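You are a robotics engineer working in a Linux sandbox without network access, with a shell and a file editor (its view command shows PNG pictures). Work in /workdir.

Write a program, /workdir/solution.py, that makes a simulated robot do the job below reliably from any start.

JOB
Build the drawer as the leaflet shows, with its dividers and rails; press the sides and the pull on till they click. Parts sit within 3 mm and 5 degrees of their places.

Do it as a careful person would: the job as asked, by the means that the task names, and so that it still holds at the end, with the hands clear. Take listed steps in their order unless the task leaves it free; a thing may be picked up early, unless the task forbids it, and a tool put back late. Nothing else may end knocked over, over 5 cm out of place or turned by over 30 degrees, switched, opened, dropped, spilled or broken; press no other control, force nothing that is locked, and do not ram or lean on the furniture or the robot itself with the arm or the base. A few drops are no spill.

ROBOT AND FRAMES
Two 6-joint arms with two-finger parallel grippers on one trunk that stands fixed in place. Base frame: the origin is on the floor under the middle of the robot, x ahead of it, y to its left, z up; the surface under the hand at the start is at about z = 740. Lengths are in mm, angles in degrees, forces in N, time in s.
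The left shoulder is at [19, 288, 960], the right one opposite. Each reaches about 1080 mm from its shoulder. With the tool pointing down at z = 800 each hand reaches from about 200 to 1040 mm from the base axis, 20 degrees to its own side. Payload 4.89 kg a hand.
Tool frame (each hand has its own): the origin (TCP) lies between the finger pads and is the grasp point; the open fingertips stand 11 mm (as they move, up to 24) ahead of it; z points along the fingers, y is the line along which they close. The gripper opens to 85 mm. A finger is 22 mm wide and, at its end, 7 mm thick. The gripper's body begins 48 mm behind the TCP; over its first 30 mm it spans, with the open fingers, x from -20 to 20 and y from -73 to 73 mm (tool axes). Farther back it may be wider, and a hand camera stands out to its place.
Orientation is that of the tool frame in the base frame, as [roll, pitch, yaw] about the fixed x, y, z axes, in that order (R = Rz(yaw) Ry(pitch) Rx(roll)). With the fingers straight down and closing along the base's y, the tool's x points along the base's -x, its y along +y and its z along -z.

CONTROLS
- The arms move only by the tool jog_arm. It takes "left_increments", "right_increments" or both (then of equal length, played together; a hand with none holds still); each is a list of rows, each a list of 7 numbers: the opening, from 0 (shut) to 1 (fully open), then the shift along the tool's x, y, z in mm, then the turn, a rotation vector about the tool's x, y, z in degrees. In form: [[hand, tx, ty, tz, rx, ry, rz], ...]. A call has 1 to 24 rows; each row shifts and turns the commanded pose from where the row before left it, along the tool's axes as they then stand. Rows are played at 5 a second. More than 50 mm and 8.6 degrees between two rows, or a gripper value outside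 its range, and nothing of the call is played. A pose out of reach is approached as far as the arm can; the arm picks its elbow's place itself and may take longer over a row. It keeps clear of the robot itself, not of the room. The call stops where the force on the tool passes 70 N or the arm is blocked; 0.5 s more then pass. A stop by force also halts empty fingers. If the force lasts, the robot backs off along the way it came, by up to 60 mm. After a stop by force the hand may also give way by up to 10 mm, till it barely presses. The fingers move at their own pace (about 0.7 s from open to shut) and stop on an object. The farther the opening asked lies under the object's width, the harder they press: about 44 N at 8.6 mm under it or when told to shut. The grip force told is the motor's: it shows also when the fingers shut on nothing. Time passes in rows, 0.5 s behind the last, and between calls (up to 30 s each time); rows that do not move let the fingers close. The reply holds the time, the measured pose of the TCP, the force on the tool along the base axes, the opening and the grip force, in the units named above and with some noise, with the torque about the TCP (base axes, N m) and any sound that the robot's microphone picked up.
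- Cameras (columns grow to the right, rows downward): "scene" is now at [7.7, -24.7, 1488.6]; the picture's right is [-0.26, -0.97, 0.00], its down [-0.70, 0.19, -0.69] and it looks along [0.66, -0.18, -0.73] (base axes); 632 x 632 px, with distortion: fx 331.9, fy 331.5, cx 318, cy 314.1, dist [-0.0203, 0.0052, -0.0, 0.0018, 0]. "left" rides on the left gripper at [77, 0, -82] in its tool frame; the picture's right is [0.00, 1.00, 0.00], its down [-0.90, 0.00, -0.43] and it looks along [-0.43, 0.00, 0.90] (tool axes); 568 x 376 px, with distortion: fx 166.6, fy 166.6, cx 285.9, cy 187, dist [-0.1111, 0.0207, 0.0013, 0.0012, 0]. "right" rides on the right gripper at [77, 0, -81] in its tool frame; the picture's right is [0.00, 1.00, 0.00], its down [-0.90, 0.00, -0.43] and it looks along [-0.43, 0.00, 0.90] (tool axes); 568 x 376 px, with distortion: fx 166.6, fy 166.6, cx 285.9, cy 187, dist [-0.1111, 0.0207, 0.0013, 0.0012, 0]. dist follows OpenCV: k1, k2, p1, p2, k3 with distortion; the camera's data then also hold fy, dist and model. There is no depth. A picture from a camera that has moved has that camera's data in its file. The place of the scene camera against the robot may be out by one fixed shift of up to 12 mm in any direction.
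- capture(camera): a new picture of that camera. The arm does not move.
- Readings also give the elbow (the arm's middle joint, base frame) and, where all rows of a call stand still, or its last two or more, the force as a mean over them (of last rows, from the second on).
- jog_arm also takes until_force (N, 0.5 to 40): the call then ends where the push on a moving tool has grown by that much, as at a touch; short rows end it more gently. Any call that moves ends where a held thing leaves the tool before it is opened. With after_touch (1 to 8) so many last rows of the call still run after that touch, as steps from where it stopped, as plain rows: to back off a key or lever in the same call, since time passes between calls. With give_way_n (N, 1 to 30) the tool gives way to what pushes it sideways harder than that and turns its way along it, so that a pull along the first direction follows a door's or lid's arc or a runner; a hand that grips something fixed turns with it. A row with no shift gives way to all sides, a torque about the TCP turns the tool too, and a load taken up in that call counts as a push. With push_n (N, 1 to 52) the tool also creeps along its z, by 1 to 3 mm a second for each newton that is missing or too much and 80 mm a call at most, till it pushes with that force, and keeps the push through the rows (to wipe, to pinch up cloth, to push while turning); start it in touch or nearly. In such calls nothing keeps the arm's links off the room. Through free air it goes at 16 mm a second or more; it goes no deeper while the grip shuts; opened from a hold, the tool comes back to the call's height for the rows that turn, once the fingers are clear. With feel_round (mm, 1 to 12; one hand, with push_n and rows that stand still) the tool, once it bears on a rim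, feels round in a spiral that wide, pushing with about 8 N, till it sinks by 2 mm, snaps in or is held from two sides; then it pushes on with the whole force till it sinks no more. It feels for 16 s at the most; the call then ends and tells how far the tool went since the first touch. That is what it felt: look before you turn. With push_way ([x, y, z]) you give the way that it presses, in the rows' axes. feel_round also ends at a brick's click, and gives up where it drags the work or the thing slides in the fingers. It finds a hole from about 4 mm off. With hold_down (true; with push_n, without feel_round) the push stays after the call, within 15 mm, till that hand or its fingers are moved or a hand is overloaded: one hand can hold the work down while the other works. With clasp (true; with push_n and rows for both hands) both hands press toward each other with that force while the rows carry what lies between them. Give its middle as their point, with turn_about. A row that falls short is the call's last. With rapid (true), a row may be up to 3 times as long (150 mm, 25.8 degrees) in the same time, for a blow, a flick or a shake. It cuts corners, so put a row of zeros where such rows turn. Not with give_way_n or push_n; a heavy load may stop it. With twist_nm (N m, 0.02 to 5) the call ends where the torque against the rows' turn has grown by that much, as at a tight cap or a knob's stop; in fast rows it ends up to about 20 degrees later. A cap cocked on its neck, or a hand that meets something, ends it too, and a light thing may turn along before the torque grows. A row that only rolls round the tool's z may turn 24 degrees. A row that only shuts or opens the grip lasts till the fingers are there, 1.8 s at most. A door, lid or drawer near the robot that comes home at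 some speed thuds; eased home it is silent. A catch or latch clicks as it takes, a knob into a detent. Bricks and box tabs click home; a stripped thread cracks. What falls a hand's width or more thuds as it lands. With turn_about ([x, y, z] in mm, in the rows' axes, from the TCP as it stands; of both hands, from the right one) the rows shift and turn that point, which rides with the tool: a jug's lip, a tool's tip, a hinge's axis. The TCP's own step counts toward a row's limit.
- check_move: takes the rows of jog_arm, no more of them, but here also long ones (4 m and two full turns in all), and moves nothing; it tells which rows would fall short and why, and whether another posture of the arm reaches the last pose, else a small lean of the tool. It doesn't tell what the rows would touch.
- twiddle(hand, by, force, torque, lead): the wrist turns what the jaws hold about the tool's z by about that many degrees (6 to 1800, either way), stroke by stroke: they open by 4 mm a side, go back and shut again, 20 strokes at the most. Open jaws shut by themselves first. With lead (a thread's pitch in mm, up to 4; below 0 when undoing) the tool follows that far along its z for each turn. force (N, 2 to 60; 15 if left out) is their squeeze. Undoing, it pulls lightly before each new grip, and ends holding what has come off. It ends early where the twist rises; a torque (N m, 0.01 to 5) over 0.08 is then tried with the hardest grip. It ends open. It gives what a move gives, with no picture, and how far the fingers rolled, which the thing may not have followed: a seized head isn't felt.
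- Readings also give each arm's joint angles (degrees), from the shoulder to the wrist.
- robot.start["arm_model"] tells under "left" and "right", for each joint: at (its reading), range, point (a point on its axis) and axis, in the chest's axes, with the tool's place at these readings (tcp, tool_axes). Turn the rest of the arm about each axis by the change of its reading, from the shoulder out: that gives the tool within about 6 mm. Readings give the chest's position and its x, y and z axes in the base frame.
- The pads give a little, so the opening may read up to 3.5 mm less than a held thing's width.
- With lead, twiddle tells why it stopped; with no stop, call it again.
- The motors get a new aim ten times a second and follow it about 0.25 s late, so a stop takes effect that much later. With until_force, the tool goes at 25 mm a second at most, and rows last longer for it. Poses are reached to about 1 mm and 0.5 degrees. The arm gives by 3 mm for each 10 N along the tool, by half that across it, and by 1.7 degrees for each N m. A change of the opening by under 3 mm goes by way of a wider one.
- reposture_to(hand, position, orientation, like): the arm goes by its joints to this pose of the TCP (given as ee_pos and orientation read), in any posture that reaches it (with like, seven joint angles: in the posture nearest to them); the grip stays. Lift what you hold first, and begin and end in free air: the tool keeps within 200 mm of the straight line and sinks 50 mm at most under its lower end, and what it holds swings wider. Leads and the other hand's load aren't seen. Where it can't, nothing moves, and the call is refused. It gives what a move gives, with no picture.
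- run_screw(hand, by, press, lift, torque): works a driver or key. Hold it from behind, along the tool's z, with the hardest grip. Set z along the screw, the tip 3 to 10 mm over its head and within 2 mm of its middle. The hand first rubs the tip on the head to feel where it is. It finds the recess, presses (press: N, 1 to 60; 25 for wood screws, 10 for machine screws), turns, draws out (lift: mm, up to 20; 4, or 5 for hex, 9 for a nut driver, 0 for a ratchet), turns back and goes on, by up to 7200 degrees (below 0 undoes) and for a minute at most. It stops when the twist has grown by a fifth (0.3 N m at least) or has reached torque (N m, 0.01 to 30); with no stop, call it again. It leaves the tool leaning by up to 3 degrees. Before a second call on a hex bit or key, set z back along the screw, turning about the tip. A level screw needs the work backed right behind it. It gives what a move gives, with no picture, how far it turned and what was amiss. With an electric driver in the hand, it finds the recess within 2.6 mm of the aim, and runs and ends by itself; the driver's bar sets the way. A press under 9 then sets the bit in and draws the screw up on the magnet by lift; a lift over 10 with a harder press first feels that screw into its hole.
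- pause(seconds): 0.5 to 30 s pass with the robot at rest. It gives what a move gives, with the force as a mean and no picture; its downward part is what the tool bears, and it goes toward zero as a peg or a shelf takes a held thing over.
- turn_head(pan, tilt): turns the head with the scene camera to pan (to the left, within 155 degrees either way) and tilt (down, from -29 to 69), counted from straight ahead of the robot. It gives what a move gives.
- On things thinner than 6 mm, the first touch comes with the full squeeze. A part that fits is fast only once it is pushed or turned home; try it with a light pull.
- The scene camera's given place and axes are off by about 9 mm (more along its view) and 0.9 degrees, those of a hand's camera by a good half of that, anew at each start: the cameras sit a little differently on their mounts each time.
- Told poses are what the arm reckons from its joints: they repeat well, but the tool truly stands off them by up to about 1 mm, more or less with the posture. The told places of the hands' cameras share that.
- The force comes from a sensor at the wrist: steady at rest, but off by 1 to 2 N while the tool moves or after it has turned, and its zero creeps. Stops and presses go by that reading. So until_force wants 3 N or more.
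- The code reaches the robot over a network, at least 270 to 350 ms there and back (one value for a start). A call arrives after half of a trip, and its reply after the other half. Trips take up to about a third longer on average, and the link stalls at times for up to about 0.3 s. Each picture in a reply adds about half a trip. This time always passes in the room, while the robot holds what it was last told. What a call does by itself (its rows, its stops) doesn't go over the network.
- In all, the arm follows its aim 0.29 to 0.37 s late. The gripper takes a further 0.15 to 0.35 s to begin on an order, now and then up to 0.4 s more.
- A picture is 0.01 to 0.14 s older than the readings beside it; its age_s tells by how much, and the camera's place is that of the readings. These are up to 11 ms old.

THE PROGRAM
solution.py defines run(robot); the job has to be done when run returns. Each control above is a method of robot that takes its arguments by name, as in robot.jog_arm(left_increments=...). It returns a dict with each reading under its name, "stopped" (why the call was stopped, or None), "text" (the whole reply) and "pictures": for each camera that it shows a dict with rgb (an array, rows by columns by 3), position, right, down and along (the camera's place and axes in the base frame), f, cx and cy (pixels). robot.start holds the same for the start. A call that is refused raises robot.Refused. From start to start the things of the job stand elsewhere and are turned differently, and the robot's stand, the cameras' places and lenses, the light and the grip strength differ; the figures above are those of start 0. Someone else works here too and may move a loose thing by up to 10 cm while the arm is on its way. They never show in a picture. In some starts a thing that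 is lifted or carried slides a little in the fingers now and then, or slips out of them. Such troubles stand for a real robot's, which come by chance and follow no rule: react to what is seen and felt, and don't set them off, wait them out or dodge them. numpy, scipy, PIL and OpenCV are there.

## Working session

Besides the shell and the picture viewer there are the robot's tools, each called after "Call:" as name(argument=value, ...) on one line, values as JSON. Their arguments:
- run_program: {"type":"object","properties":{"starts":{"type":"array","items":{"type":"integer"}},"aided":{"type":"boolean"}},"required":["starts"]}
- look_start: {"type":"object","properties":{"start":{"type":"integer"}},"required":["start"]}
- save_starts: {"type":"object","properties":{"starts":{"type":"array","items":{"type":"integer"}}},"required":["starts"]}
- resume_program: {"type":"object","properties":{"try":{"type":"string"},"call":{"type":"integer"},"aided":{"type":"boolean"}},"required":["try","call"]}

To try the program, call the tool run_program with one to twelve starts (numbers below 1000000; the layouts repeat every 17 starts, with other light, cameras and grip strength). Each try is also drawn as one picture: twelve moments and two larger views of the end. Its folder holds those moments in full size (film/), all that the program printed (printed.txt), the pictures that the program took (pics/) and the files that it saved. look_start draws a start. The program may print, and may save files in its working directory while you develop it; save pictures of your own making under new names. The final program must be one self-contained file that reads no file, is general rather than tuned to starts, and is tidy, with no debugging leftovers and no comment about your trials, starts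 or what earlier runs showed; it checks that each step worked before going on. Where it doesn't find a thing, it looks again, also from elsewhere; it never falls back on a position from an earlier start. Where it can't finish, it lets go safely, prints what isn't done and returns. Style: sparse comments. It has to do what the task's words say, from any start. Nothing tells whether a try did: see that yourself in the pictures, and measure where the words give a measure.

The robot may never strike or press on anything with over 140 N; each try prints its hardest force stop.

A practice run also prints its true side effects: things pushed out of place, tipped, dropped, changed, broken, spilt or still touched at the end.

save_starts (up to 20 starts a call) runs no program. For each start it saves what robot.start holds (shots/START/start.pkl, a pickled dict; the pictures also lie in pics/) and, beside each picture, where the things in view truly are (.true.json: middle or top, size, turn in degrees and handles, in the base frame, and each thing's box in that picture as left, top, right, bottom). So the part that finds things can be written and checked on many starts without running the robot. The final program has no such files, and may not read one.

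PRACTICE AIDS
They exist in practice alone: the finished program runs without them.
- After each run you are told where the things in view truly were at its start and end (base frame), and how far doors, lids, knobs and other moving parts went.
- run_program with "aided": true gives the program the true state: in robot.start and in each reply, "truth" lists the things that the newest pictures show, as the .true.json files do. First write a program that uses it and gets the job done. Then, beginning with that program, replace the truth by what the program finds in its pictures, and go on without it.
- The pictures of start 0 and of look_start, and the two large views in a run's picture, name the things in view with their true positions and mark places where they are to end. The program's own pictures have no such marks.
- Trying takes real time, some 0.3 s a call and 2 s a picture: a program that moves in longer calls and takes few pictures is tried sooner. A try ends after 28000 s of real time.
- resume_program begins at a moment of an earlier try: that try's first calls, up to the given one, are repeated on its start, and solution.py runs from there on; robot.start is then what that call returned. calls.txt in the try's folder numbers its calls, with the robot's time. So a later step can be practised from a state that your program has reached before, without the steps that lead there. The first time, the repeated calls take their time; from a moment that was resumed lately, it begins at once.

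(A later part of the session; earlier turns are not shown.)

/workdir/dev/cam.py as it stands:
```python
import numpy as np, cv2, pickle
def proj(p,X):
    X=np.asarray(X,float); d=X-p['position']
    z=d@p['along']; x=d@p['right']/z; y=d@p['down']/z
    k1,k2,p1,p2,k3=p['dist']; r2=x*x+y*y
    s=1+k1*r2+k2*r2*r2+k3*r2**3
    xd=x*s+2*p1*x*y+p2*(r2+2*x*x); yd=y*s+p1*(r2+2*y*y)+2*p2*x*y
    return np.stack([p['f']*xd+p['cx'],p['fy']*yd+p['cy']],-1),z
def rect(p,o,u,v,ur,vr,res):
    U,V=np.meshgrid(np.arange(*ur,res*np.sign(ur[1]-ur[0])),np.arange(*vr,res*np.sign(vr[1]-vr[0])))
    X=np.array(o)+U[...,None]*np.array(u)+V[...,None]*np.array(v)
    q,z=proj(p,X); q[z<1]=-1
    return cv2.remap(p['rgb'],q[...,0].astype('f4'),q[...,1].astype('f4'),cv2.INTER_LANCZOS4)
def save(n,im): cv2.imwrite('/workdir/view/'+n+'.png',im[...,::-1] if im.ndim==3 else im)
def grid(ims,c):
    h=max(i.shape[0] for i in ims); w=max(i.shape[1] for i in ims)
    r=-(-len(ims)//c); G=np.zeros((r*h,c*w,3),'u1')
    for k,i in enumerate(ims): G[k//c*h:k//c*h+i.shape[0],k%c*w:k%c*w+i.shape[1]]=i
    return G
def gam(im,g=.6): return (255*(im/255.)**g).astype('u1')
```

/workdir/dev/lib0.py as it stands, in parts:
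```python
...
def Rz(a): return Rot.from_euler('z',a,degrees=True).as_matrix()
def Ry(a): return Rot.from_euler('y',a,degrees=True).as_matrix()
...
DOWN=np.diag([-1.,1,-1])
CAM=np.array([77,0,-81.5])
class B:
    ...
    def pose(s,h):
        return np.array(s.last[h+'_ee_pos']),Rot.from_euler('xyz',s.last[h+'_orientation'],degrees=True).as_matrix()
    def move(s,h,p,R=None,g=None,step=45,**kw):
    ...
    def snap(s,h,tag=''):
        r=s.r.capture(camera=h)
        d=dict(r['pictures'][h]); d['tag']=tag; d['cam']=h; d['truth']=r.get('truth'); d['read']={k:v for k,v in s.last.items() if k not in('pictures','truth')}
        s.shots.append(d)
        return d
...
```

View /workdir/view/a.png

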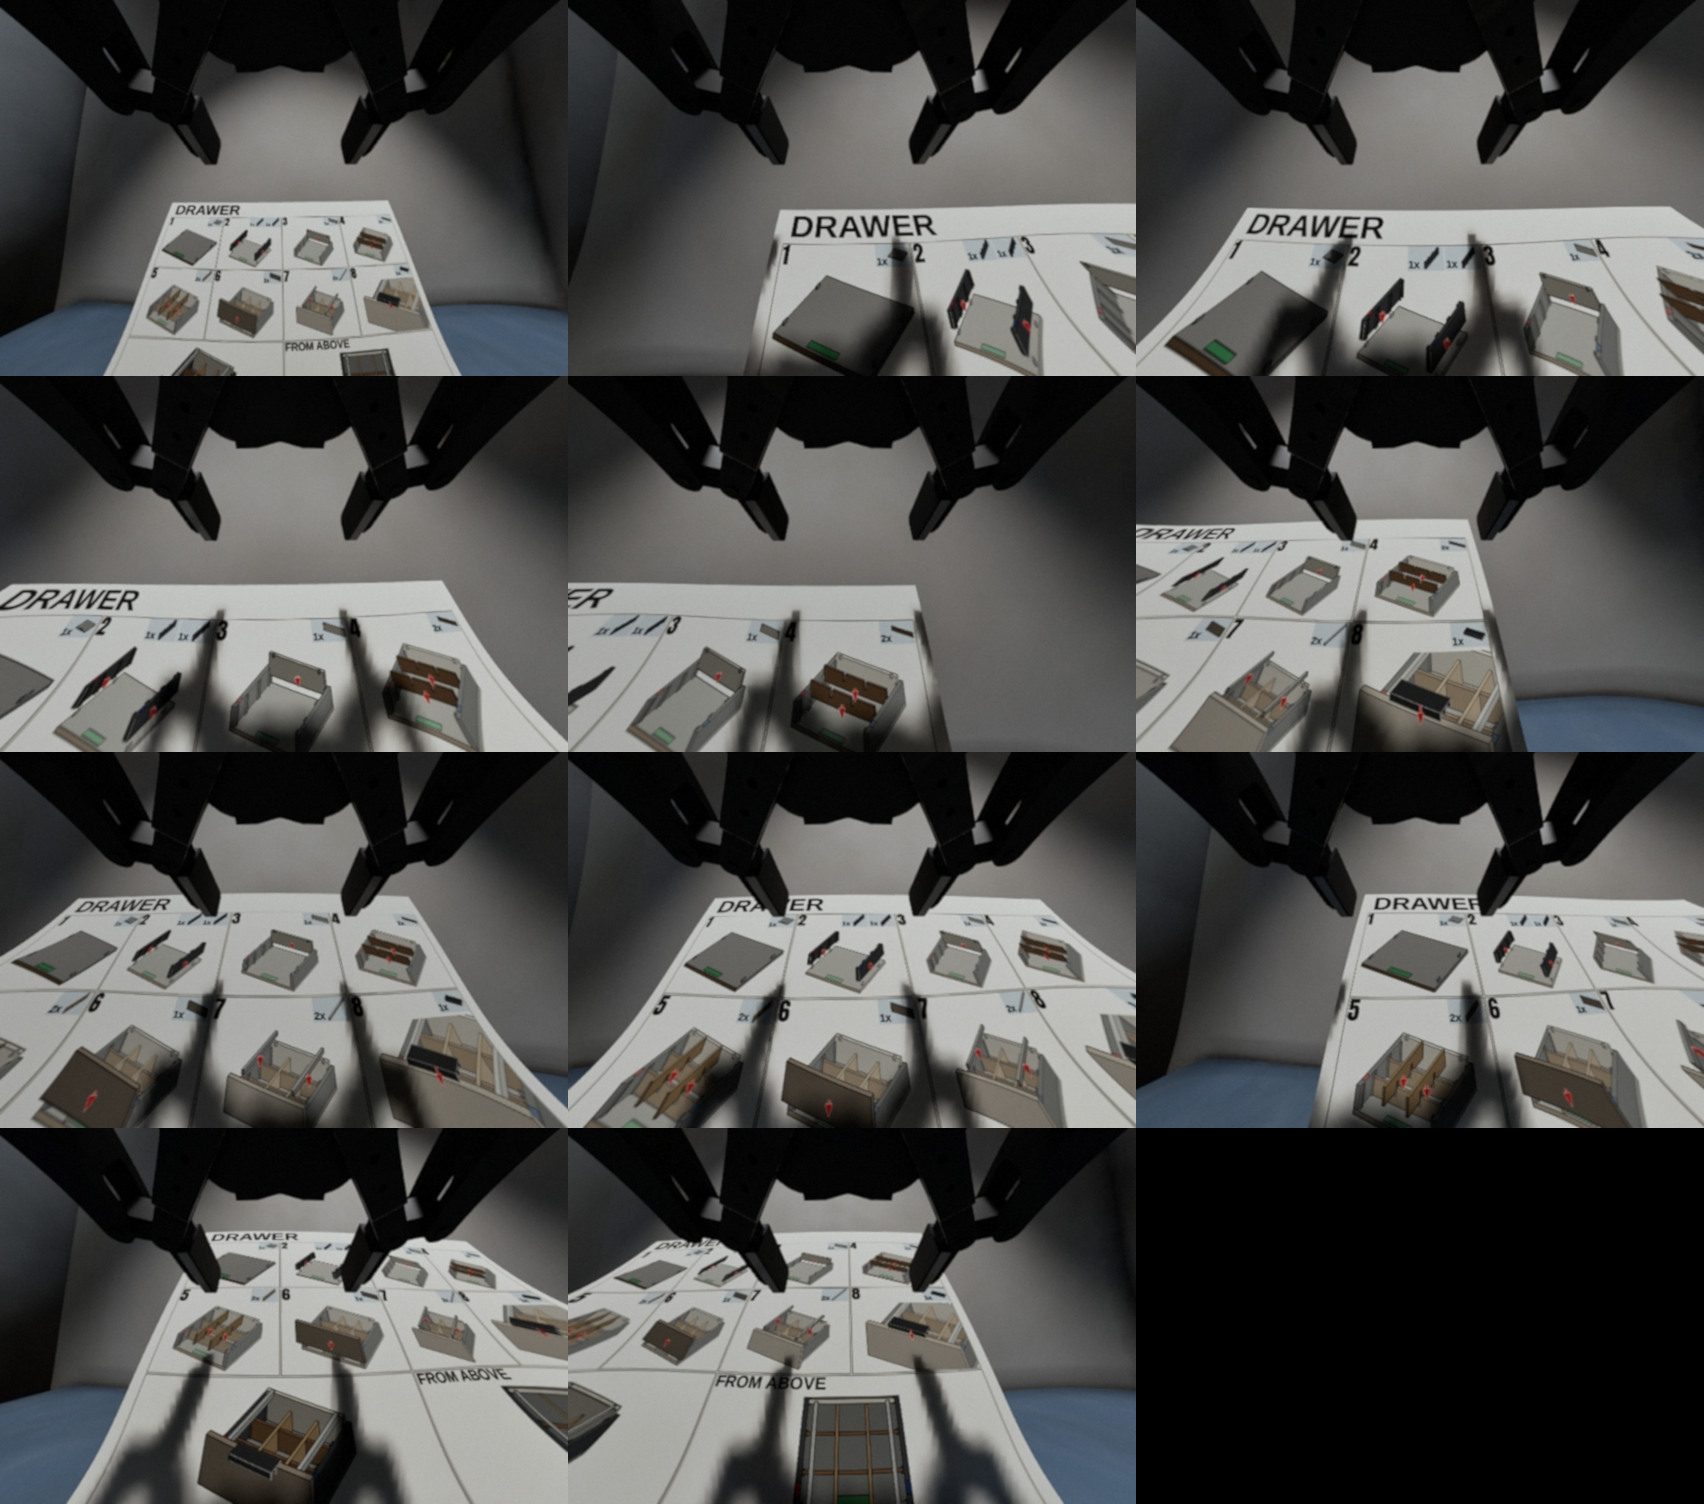

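```bash
cd /workdir; python3 - <<'E'
import sys; sys.path.insert(0,'dev')
from cam import *; from lib0 import *
S=pickle.load(open('runs/005_start0/shots.pkl','rb'))
Y=Rz(2)
c=np.array([1055,-172,740.])
o=c+Y@np.array([-96.5,0,0]); up=Y@np.array([.454,0,.891]); n=Y@np.array([.891,0,-.454]); rt=Y@np.array([0,-1.,0])
P=[(1,-155,230),(1,-52,230),(3,52,230),(4,155,230),(8,-155,140),(7,-52,140),(6,52,140),(5,155,140),(9,-100,45),(10,100,45)]
ims=[gam(rect(S[i],o,rt,up,(u-58,u+58),(v+50,v-50),.13)) for i,u,v in P]
save('a',grid(ims[:4],2));save('b',grid(ims[4:8],2));save('c',grid(ims[8:],2))
E
```

```text
(no output)
```

View /workdir/view/a.png

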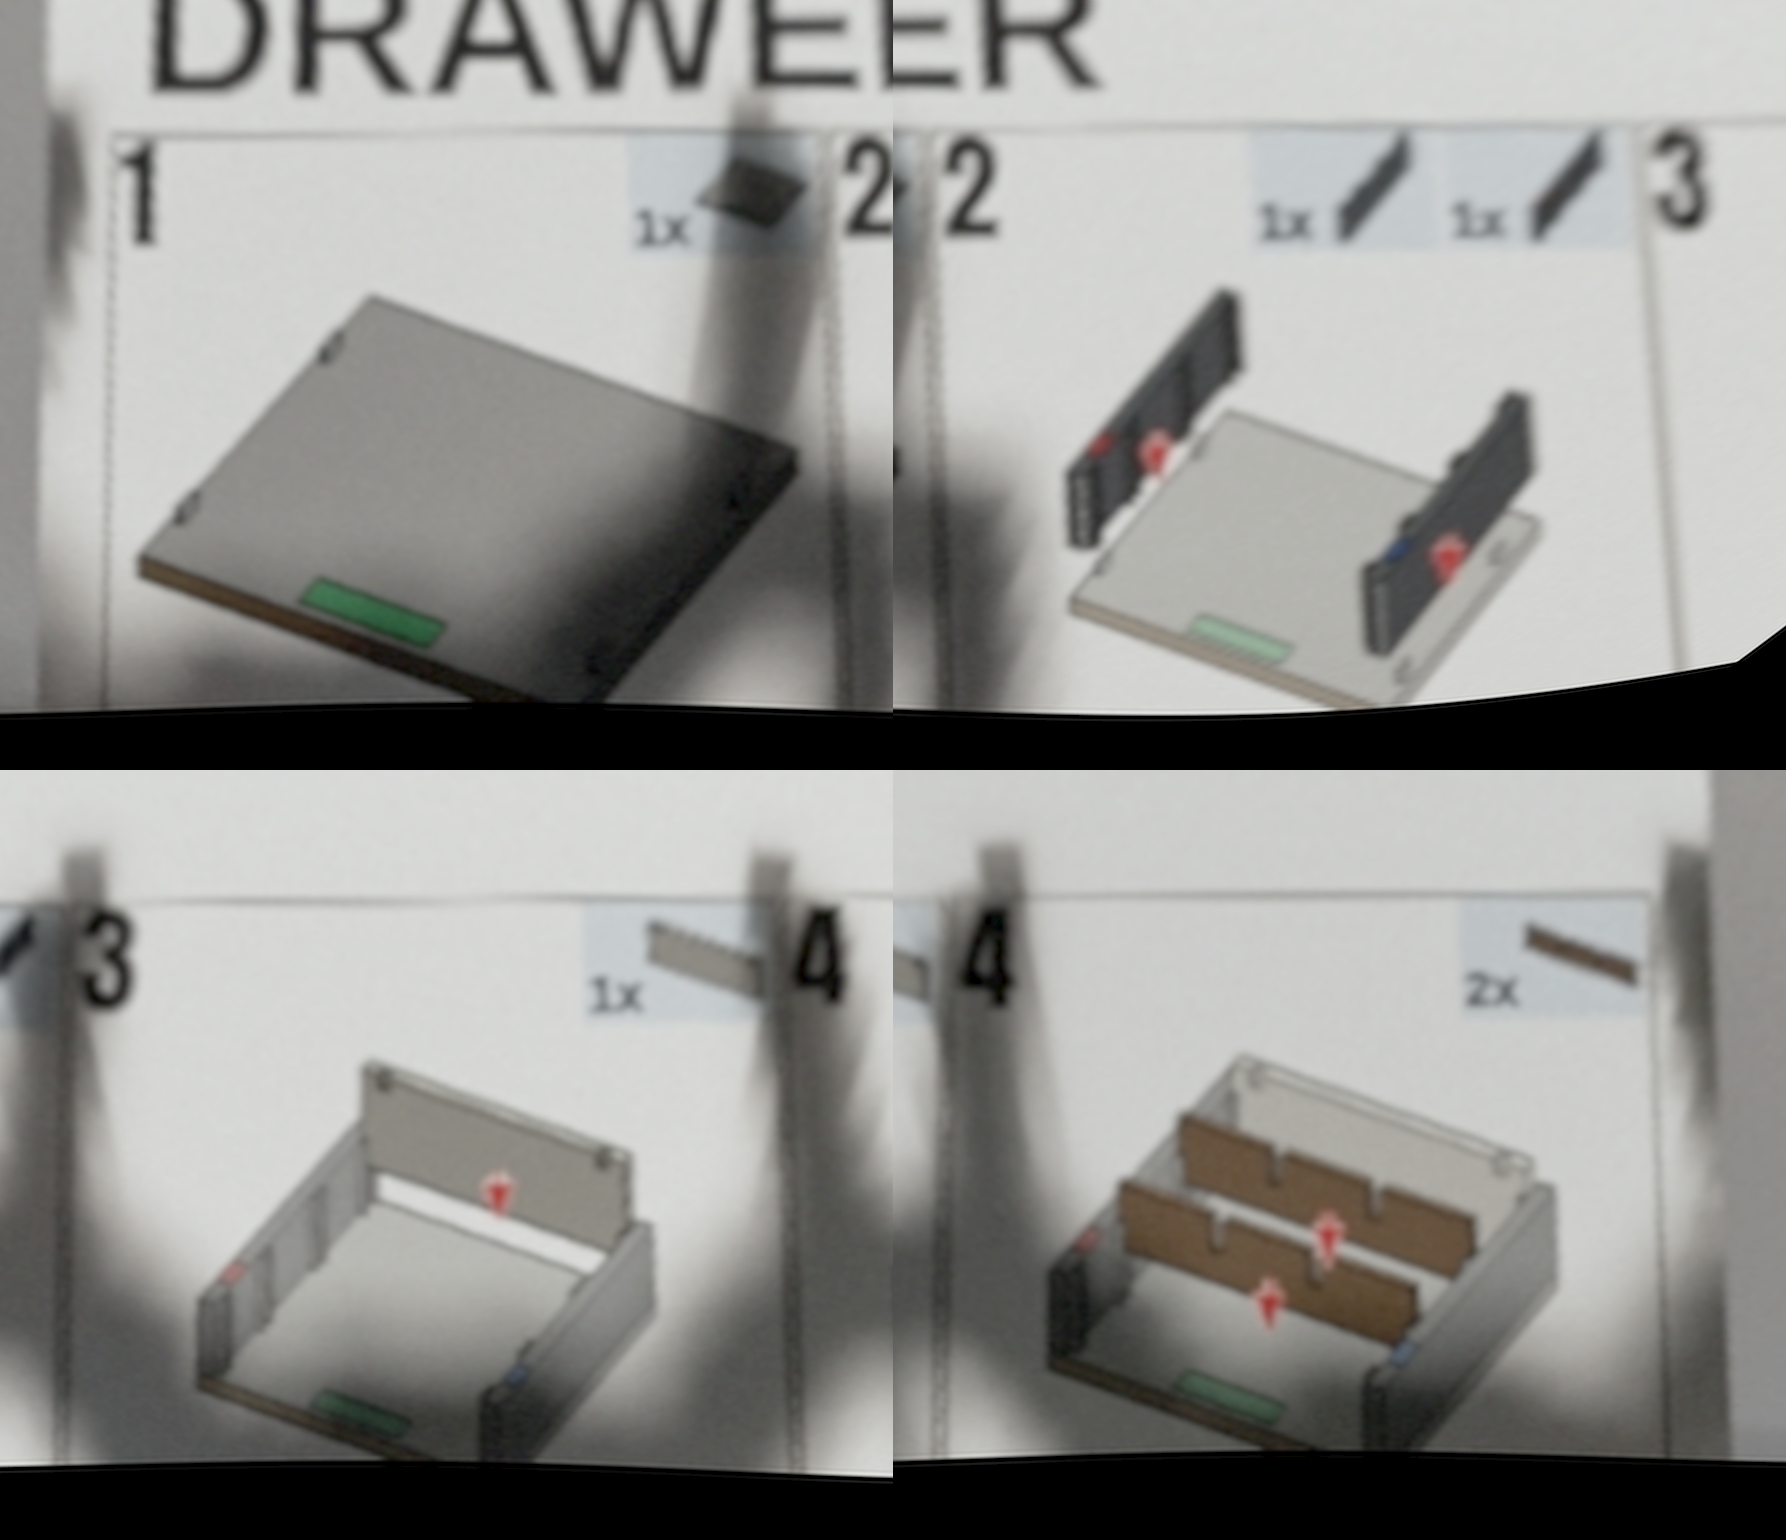

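View /workdir/view/b.png

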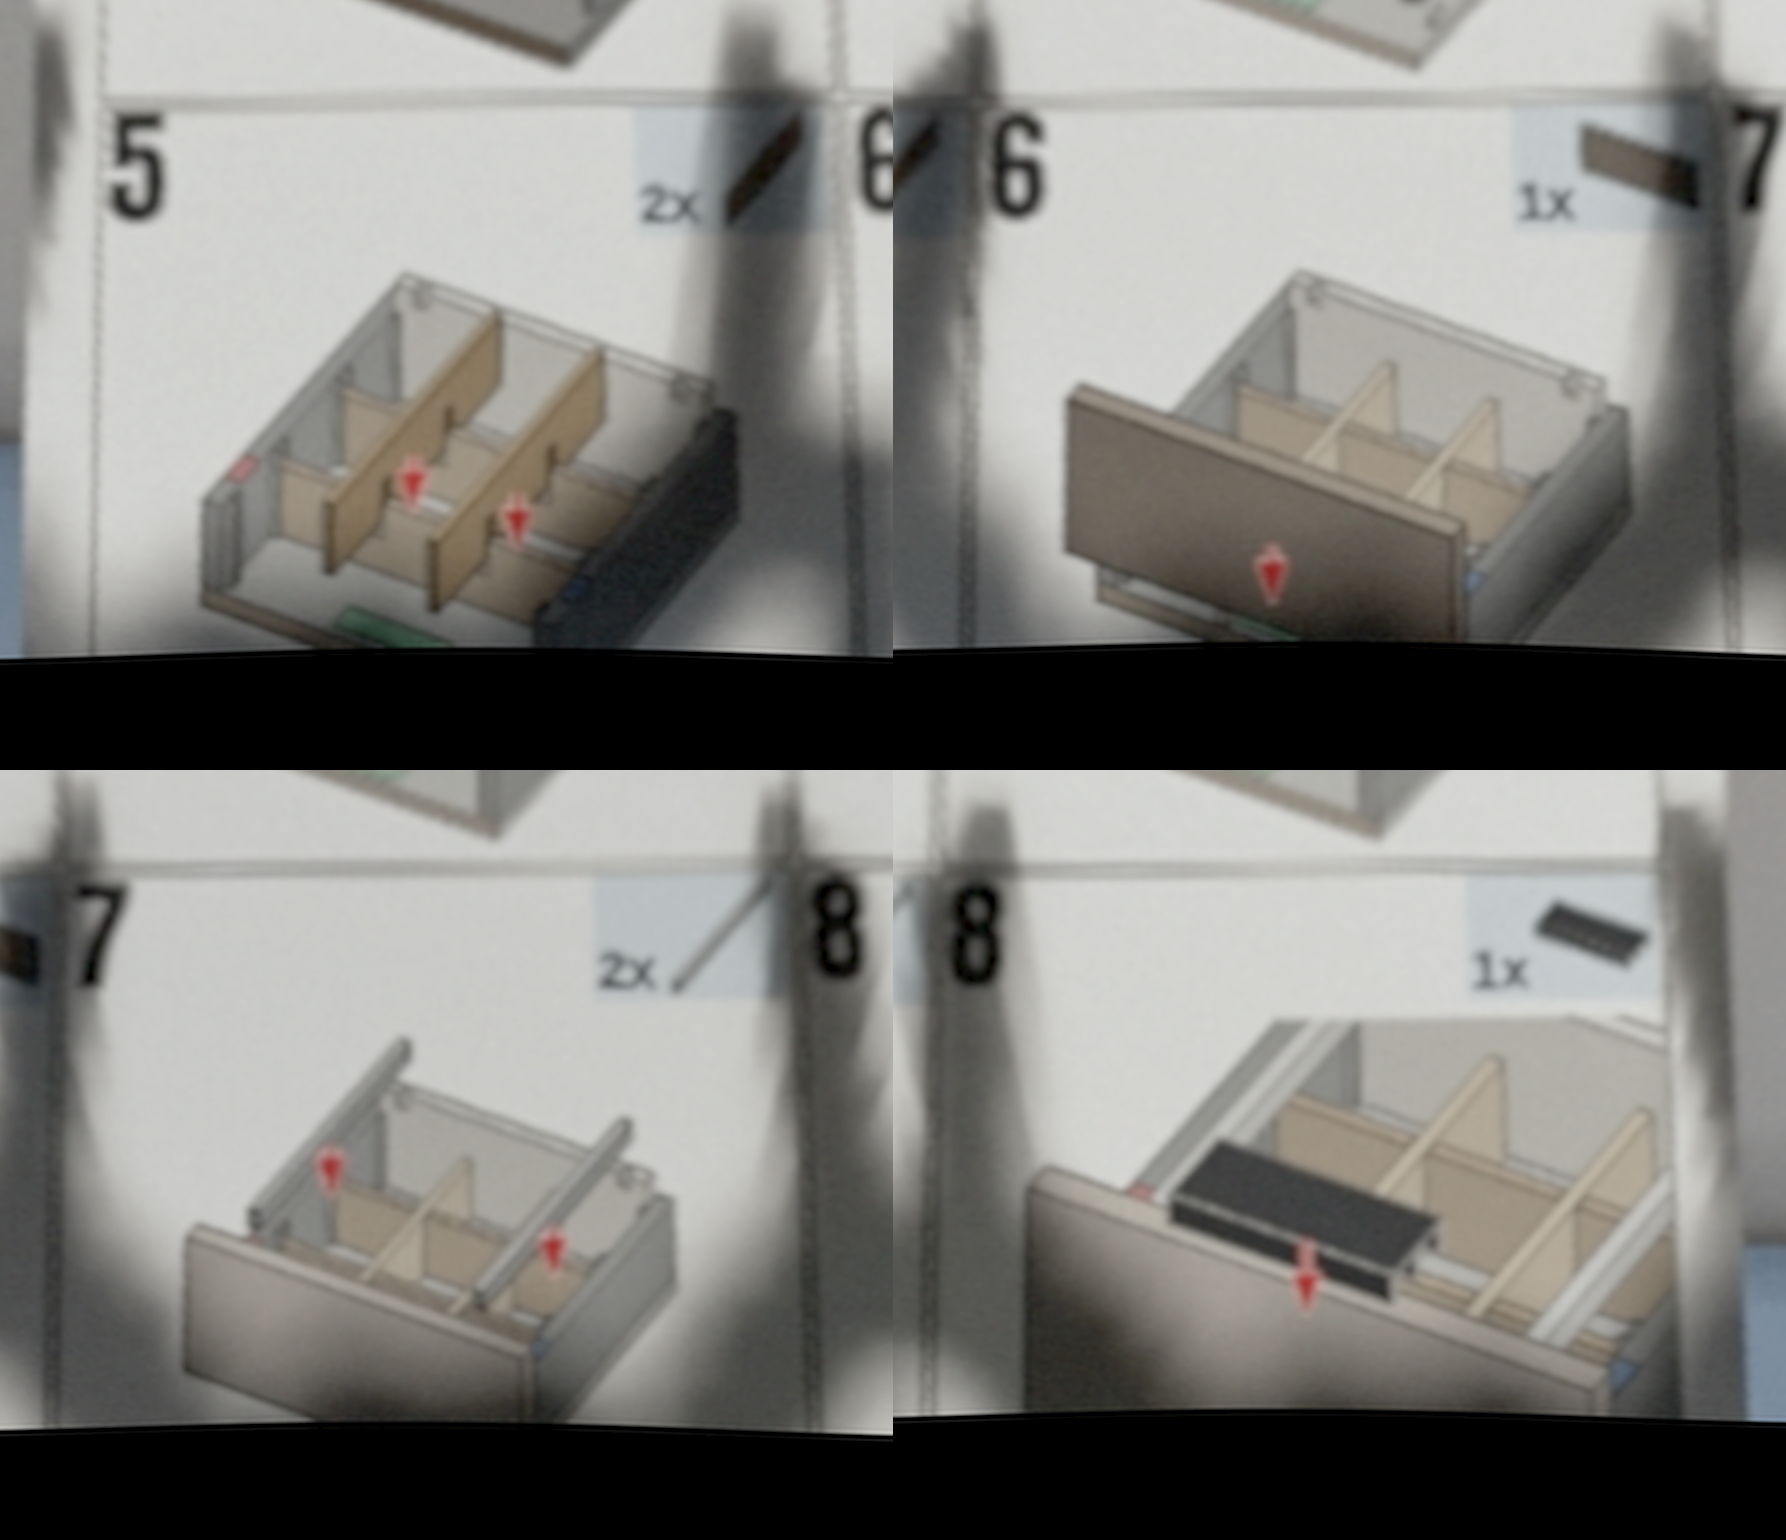

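View /workdir/view/c.png

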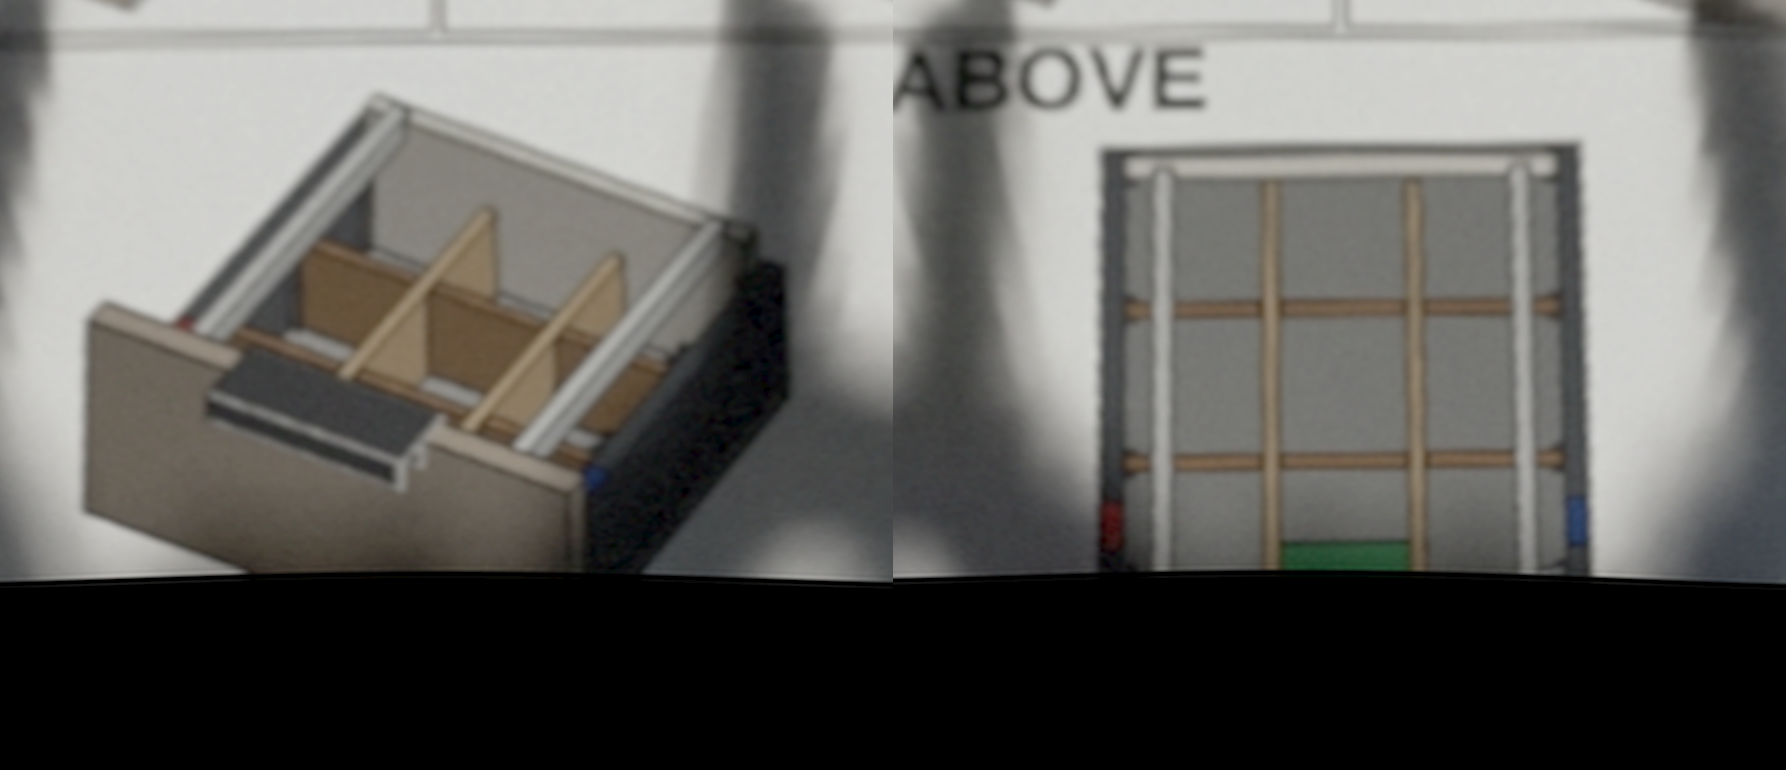

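```bash
cd /workdir; cat >> dev/lib0.py <<'E'
def T(b,name,k=0):
    t=[t for t in b.r.start['truth'] if t['name']==name][k]
    return np.array(t['centre']),Rz(t['yaw'])
def look(b,h,tgt,yaw,tilt,dist,tag):
    R=Rz(yaw)@Ry(-tilt)@DOWN
    d=R@np.array([-.15,0,.989])
    b.move(h,np.array(tgt)-d*dist-R@CAM,R)
    b.snap(h,tag)
E
cat > dev/ex1.py <<'E'
def run(robot):
    b=B(robot)
    b.move('left',[450,450,1050])
    h='right'
    c,Q=T(b,'drawer bottom')
    for yaw in (0,90,160,90,0,-90,-160,-90):
        look(b,h,c,yaw,0,260,'bottom%d'%yaw)
    look(b,h,c+[0,0,100],0,0,200,'x')
    for sx,sy in((1,1),(1,-1),(-1,-1),(-1,1)):
        look(b,h,c+Q@[sx*125,sy*90,0]+[0,0,60],0,0,135,'peghi')
        if sx>0: look(b,h,c+Q@[sx*120,sy*90,0],0,0,125,'peg')
        look(b,h,c+Q@[sx*125,sy*90,0]+[0,0,60],0,0,135,'peghi')
    c,Q=T(b,'edge pull')
    look(b,h,c+[0,0,60],0,0,135,'pullhi')
    look(b,h,c,0,0,125,'pull')
    look(b,h,c+[0,60,0],0,0,125,'pull')
    look(b,h,c+[0,90,0],-60,0,125,'pull')
    look(b,h,c+[0,90,160],0,0,125,'pull')
    for nm,L,top in(('right drawer side',(0,90,0),38),('drawer back',(100,0,0),50),('drawer front',(110,0,0),67)):
        c,Q=T(b,nm)
        for s in(-1,0,1):
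            look(b,h,c+Q@np.array(L)*s+[0,0,top],0,0,125 if top>60 else 135,nm)
        b.move(h,b.pose(h)[0]+[0,0,60])
    b.move(h,[600,-400,1050])
    h='left'
    for nm,L,top in(('left drawer side',(0,90,0),38),('cross divider',(90,0,0),40),('long divider',(90,0,0),40)):
        c,Q=T(b,nm)
        for s in(-1,0,1):
            look(b,h,c+Q@np.array(L)*s+[0,0,top],0,0,120,nm)
    b.save()
E
cat dev/lib0.py dev/ex1.py > solution.py
```

```text
(no output)
```

Call:
run_program(starts=[0], aided=true)

```text
start 0: the program ran to its end; ended at 123 s after 89 calls; force stops 0; side effects: none; picture: runs/006_start0/film.png
truly, at the start (base frame, mm): drawer bottom middle [690.0, -221.0, 754.0], turned -86.0 degrees; drawer back middle [771.0, -534.0, 799.0], turned -5.0 degrees; drawer front middle [765.0, -596.0, 816.0], turned -5.0 degrees; cross divider middle [671.0, 37.0, 779.0], turned 11.0 degrees; long divider middle [653.0, 128.0, 779.0], turned 11.0 degrees; cross divider middle [662.0, 83.0, 779.0], turned 11.0 degrees; long divider middle [645.0, 173.0, 779.0], turned 11.0 degrees; gallery rail middle [873.0, -65.0, 749.0], turned 171.0 degrees; gallery rail middle [760.0, -407.0, 749.0], turned -91.0 degrees; left drawer side middle [681.0, -15.0, 786.0], turned -79.0 degrees; right drawer side middle [776.0, -469.0, 786.0], turned -95.0 degrees; edge pull middle [873.0, -273.0, 749.0], turned -92.0 degrees; board rack middle [663.0, 81.0, 753.0], turned -79.0 degrees; board rack middle [770.0, -538.0, 753.0], turned -95.0 degrees
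truly, at the end (base frame, mm): drawer bottom middle [690.0, -221.0, 754.0], turned -86.0 degrees; drawer back middle [771.0, -534.0, 799.0], turned -5.0 degrees; drawer front middle [765.0, -596.0, 816.0], turned -5.0 degrees; cross divider middle [671.0, 37.0, 779.0], turned 11.0 degrees; long divider middle [653.0, 128.0, 779.0], turned 11.0 degrees; cross divider middle [662.0, 83.0, 779.0], turned 11.0 degrees; long divider middle [645.0, 173.0, 779.0], turned 11.0 degrees; gallery rail middle [873.0, -65.0, 749.0], turned 171.0 degrees; gallery rail middle [760.0, -407.0, 749.0], turned -91.0 degrees; left drawer side middle [681.0, -15.0, 786.0], turned -79.0 degrees; right drawer side middle [776.0, -469.0, 786.0], turned -95.0 degrees; edge pull middle [873.0, -273.0, 749.0], turned -92.0 degrees; board rack middle [663.0, 81.0, 753.0], turned -79.0 degrees; board rack middle [770.0, -538.0, 753.0], turned -95.0 degrees; drawer leaflet middle [1055.0, -172.0, 873.0], turned -88.0 degrees
-0.1 -0.1] [-0.5, 0.3, 0.8] t 56.3 []
right to [ 931.2 -273.   791.1] err [-0.   0.1  1. ] [-0. -0.  0.] [-0.1, 0.3, 0.4] t 58.0 []
right to [ 931.2 -213.   791.1] err [-0.4 -0.3 -0.4] [ 0.1  0.1 -0. ] [-0.3, -0.1, 0.1] t 59.8 []
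right to [ 902.1 -233.4  791.1] err [ 0.2  0.3 -0.6] [-0.1 -0.1  0.1] [-0.8, 0.6, -0.1] t 62.8 []
right to [ 931.2 -183.   951.1] err [ -3.4  -5.2 -14.5] [-0.4 -0.2  5.3] [-0.2, 0.0, 0.1] t 65.9 []
right to [ 743.1 -461.2  876. ] err [-1.8 -0.4  1.6] [0.3 0.3 0.1] [-0.1, 0.1, 0.7] t 69.2 []
right to [ 832.8 -469.   876. ] err [ 0.   1.2 -0.7] [-0.2 -0.   0.1] [-0.4, 0.1, 0.4] t 71.1 []
right to [ 922.4 -476.8  876. ] err [ 0.3 -0.6  0.1] [-0.1 -0.1  0.1] [-0.4, -0.4, 0.1] t 73.1 []
right to [ 922.7 -477.4  936.1] err [0.6 0.5 0. ] [-0.  -0.2 -0. ] [-0.5, 0.1, -0.1] t 74.9 []
right to [ 728.1 -525.3  901. ] err [ 0.5 -0.   1.3] [0.3 0.  0.1] [-0.5, 0.3, 0.8] t 77.7 []
right to [ 827.8 -534.   901. ] err [-0.8 -0.8 -0.8] [-0.1  0.  -0.4] [0.0, 0.0, 0.3] t 80.6 []
right to [ 927.4 -542.7  901. ] err [-1.  -0.5  0.7] [-0.1  0.1  0.1] [-0.2, 0.2, 0.6] t 82.6 []
right to [ 926.4 -543.2  961.7] err [ 0.5  0.4 -0.1] [-0.  -0.2 -0. ] [-0.2, -0.5, 0.0] t 84.3 []
right to [ 713.7 -586.4  925.1] err [1.4 0.9 0.6] [0.1 0.3 0.1] [-0.3, 0.3, 0.5] t 87.1 []
right to [ 823.2 -596.   925.1] err [ 0.1  0.2 -0.5] [0.2 0.2 0.1] [-0.3, -0.1, 0.6] t 89.3 []
right to [ 932.8 -605.6  925.1] err [-1.3 -0.6  0.3] [-0.3 -0.1  0.1] [0.0, 0.6, 0.1] t 92.1 []
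right to [ 931.5 -606.2  985.4] err [ -1.1   0.2 -17.1] [ 0.2 -0.5 -0. ] [-0.1, 0.0, 0.0] t 93.8 []
right to [ 600. -400. 1050.] err [ 0.  -1.5  0.2] [0. 0. 0.] [0.0, 0.0, 0.4] t 97.7 []
left to [651.7 -32.2 861.2] err [ 0.1  0.6 -0.7] [0.  0.  0.1] [0.3, -0.6, 0.3] t 102.1 []
left to [740.  -15.  861.2] err [ 0.1 -1.   0.2] [-0.1 -0.   0.1] [1.0, -0.2, 0.7] t 104.7 []
left to [828.3   2.2 861.2] err [-0.7  0.5  0.2] [ 0.   0.1 -0.3] [1.0, 0.0, 0.7] t 106.9 []
left to [641.7  19.8 856.2] err [ 0.7  0.6 -0.8] [0.1 0.  0.2] [-0.5, -0.7, 0.7] t 110.2 []
left to [730.   37.  856.2] err [-0.9 -0.1  0.1] [0.1 0.  0.2] [0.3, -0.1, 1.0] t 112.8 []
left to [818.3  54.2 856.2] err [-0.4  0.7  0.4] [ 0.1  0.2 -0.3] [-0.1, -0.1, 0.8] t 114.8 []
left to [623.7 110.8 856.2] err [ 1.6  0.2 -1.3] [-0.3 -0.3 -0.3] [0.2, 0.0, 0.8] t 118.0 []
left to [712.  128.  856.2] err [-1.6 -0.6  1.3] [0.  0.  0.3] [0.3, -0.4, 0.5] t 120.6 []
left to [800.3 145.2 856.2] err [ 0.2  0.6 -0.7] [ 0.   0.2 -0.1] [-0.1, 0.2, 0.4] t 122.6 []
```

```bash
cd /workdir; head -30 runs/006_start0/printed.txt; python3 - <<'E'
import sys; sys.path.insert(0,'dev')
from cam import *; from lib0 import *
S=pickle.load(open('runs/006_start0/shots.pkl','rb'))
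print([(i,s['tag']) for i,s in enumerate(S)])
save('a',grid([gam(S[i]['rgb']) for i in (0,1,2,5,10,13,20,21,22,24,25,26)],3))
save('b',grid([gam(S[i]['rgb']) for i in range(27,42)],3))
E
```

```text
left to [ 450.  450. 1050.] err [-0.2 -0.5  0. ] [ 0.3 -0.1  0. ] [0.0, 0.3, 0.7] t 2.4 []
right to [ 728.  -221.   929.6] err [-0.1  0.2 -0.9] [-0.   0.1 -0. ] [-0.9, -0.1, -0.2] t 4.5 []
right to [ 690.  -183.   929.6] err [-0.1  0.   0.7] [-0.   0.  -0.2] [2.4, -0.6, 0.5] t 8.3 []
right to [ 654.3 -208.   929.6] err [ 0.7 -0.5  0.2] [-0.1 -0.   0.3] [3.2, -1.0, 1.0] t 11.4 []
right to [ 690.  -183.   929.6] err [-0.4  1.  -0.3] [-0.1  0.1 -0.2] [2.0, -0.8, 0.4] t 14.6 []
right to [ 728.  -221.   929.6] err [ 0.2 -0.5  0.7] [-0.1 -0.2  0.3] [0.0, 0.7, 0.4] t 18.4 []
right to [ 690.  -259.   929.6] err [ 0.1  0.3 -0.3] [ 0.   0.1 -0.2] [-2.3, 1.2, -1.3] t 22.1 []
right to [ 654.3 -234.   929.6] err [-0.2  0.1 -0.5] [-0.1  0.1  0. ] [-3.2, 1.0, -1.7] t 25.3 []
right to [ 690.  -259.   929.6] err [-0.2 -0.8 -0. ] [ 0.1  0.1 -0.2] [-2.6, 1.1, -1.1] t 28.5 []
right to [ 737.  -221.   970.3] err [ 0.5  0.5 -0.1] [0.2 0.  0.4] [0.3, 0.4, -0.2] t 32.2 []
right to [ 845.3 -339.4  866. ] err [ 0.8  0.4 -0.2] [-0.3  0.2  0. ] [-0.3, 0.2, 0.3] t 34.6 []
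right to [ 846.4 -334.4  796.1] err [-0.2  0.1  0.3] [-0.1 -0.2 -0. ] [-1.2, 0.5, 0.3] t 36.4 []
right to [ 845.3 -339.4  866. ] err [-0.1 -0.9 -1. ] [0.2 0.  0. ] [-0.1, 0.1, 0.1] t 38.1 []
right to [ 665.7 -352.   866. ] err [-0.6  0.4  0.6] [ 0.1 -0.1  0. ] [0.6, 0.0, -0.1] t 40.4 []
right to [ 666.8 -347.   796.1] err [0.4 0.5 0.1] [ 0.2  0.1 -0. ] [-0.1, 0.8, 0.1] t 42.2 []
right to [ 665.7 -352.   866. ] err [-0.4 -0.8 -0.2] [-0.4 -0.   0. ] [0.3, 0.3, 0.0] t 43.9 []
right to [ 648.2 -102.6  866. ] err [-0.1 -0.  -0.2] [-0.1  0.1  0. ] [-0.5, 0.0, -0.3] t 47.4 []
right to [ 648.2 -102.6  866. ] err [-0.1 -0.1 -0.2] [-0.1  0.1  0. ] [-0.5, -0.4, 0.0] t 49.0 []
right to [827.8 -90.  866. ] err [0.5 0.7 1. ] [ 0.2 -0.2  0. ] [-0.1, 0.1, 0.5] t 52.2 []
right to [827.8 -90.  866. ] err [-0.9 -0.2  0.1] [ 0.1  0.1 -0. ] [-0.1, -0.3, -0.1] t 53.9 []
right to [ 929.8 -273.   861. ] err [ 1.  -0.3 -0.4] [-0.1 -0.1 -0.1] [-0.5, 0.3, 0.8] t 56.3 []
right to [ 931.2 -273.   791.1] err [-0.   0.1  1. ] [-0. -0.  0.] [-0.1, 0.3, 0.4] t 58.0 []
right to [ 931.2 -213.   791.1] err [-0.4 -0.3 -0.4] [ 0.1  0.1 -0. ] [-0.3, -0.1, 0.1] t 59.8 []
right to [ 902.1 -233.4  791.1] err [ 0.2  0.3 -0.6] [-0.1 -0.1  0.1] [-0.8, 0.6, -0.1] t 62.8 []
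right to [ 931.2 -183.   951.1] err [ -3.4  -5.2 -14.5] [-0.4 -0.2  5.3] [-0.2, 0.0, 0.1] t 65.9 []
right to [ 743.1 -461.2  876. ] err [-1.8 -0.4  1.6] [0.3 0.3 0.1] [-0.1, 0.1, 0.7] t 69.2 []
right to [ 832.8 -469.   876. ] err [ 0.   1.2 -0.7] [-0.2 -0.   0.1] [-0.4, 0.1, 0.4] t 71.1 []
right to [ 922.4 -476.8  876. ] err [ 0.3 -0.6  0.1] [-0.1 -0.1  0.1] [-0.4, -0.4, 0.1] t 73.1 []
right to [ 922.7 -477.4  936.1] err [0.6 0.5 0. ] [-0.  -0.2 -0. ] [-0.5, 0.1, -0.1] t 74.9 []
right to [ 728.1 -525.3  901. ] err [ 0.5 -0.   1.3] [0.3 0.  0.1] [-0.5, 0.3, 0.8] t 77.7 []
[(0, 'bottom0'), (1, 'bottom90'), (2, 'bottom160'), (3, 'bottom90'), (4, 'bottom0'), (5, 'bottom-90'), (6, 'bottom-160'), (7, 'bottom-90'), (8, 'x'), (9, 'peghi'), (10, 'peg'), (11, 'peghi'), (12, 'peghi'), (13, 'peg'), (14, 'peghi'), (15, 'peghi'), (16, 'peghi'), (17, 'peghi'), (18, 'peghi'), (19, 'pullhi'), (20, 'pull'), (21, 'pull'), (22, 'pull'), (23, 'pull'), (24, 'right drawer side'), (25, 'right drawer side'), (26, 'right drawer side'), (27, 'drawer back'), (28, 'drawer back'), (29, 'drawer back'), (30, 'drawer front'), (31, 'drawer front'), (32, 'drawer front'), (33, 'left drawer side'), (34, 'left drawer side'), (35, 'left drawer side'), (36, 'cross divider'), (37, 'cross divider'), (38, 'cross divider'), (39, 'long divider'), (40, 'long divider'), (41, 'long divider')]
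```

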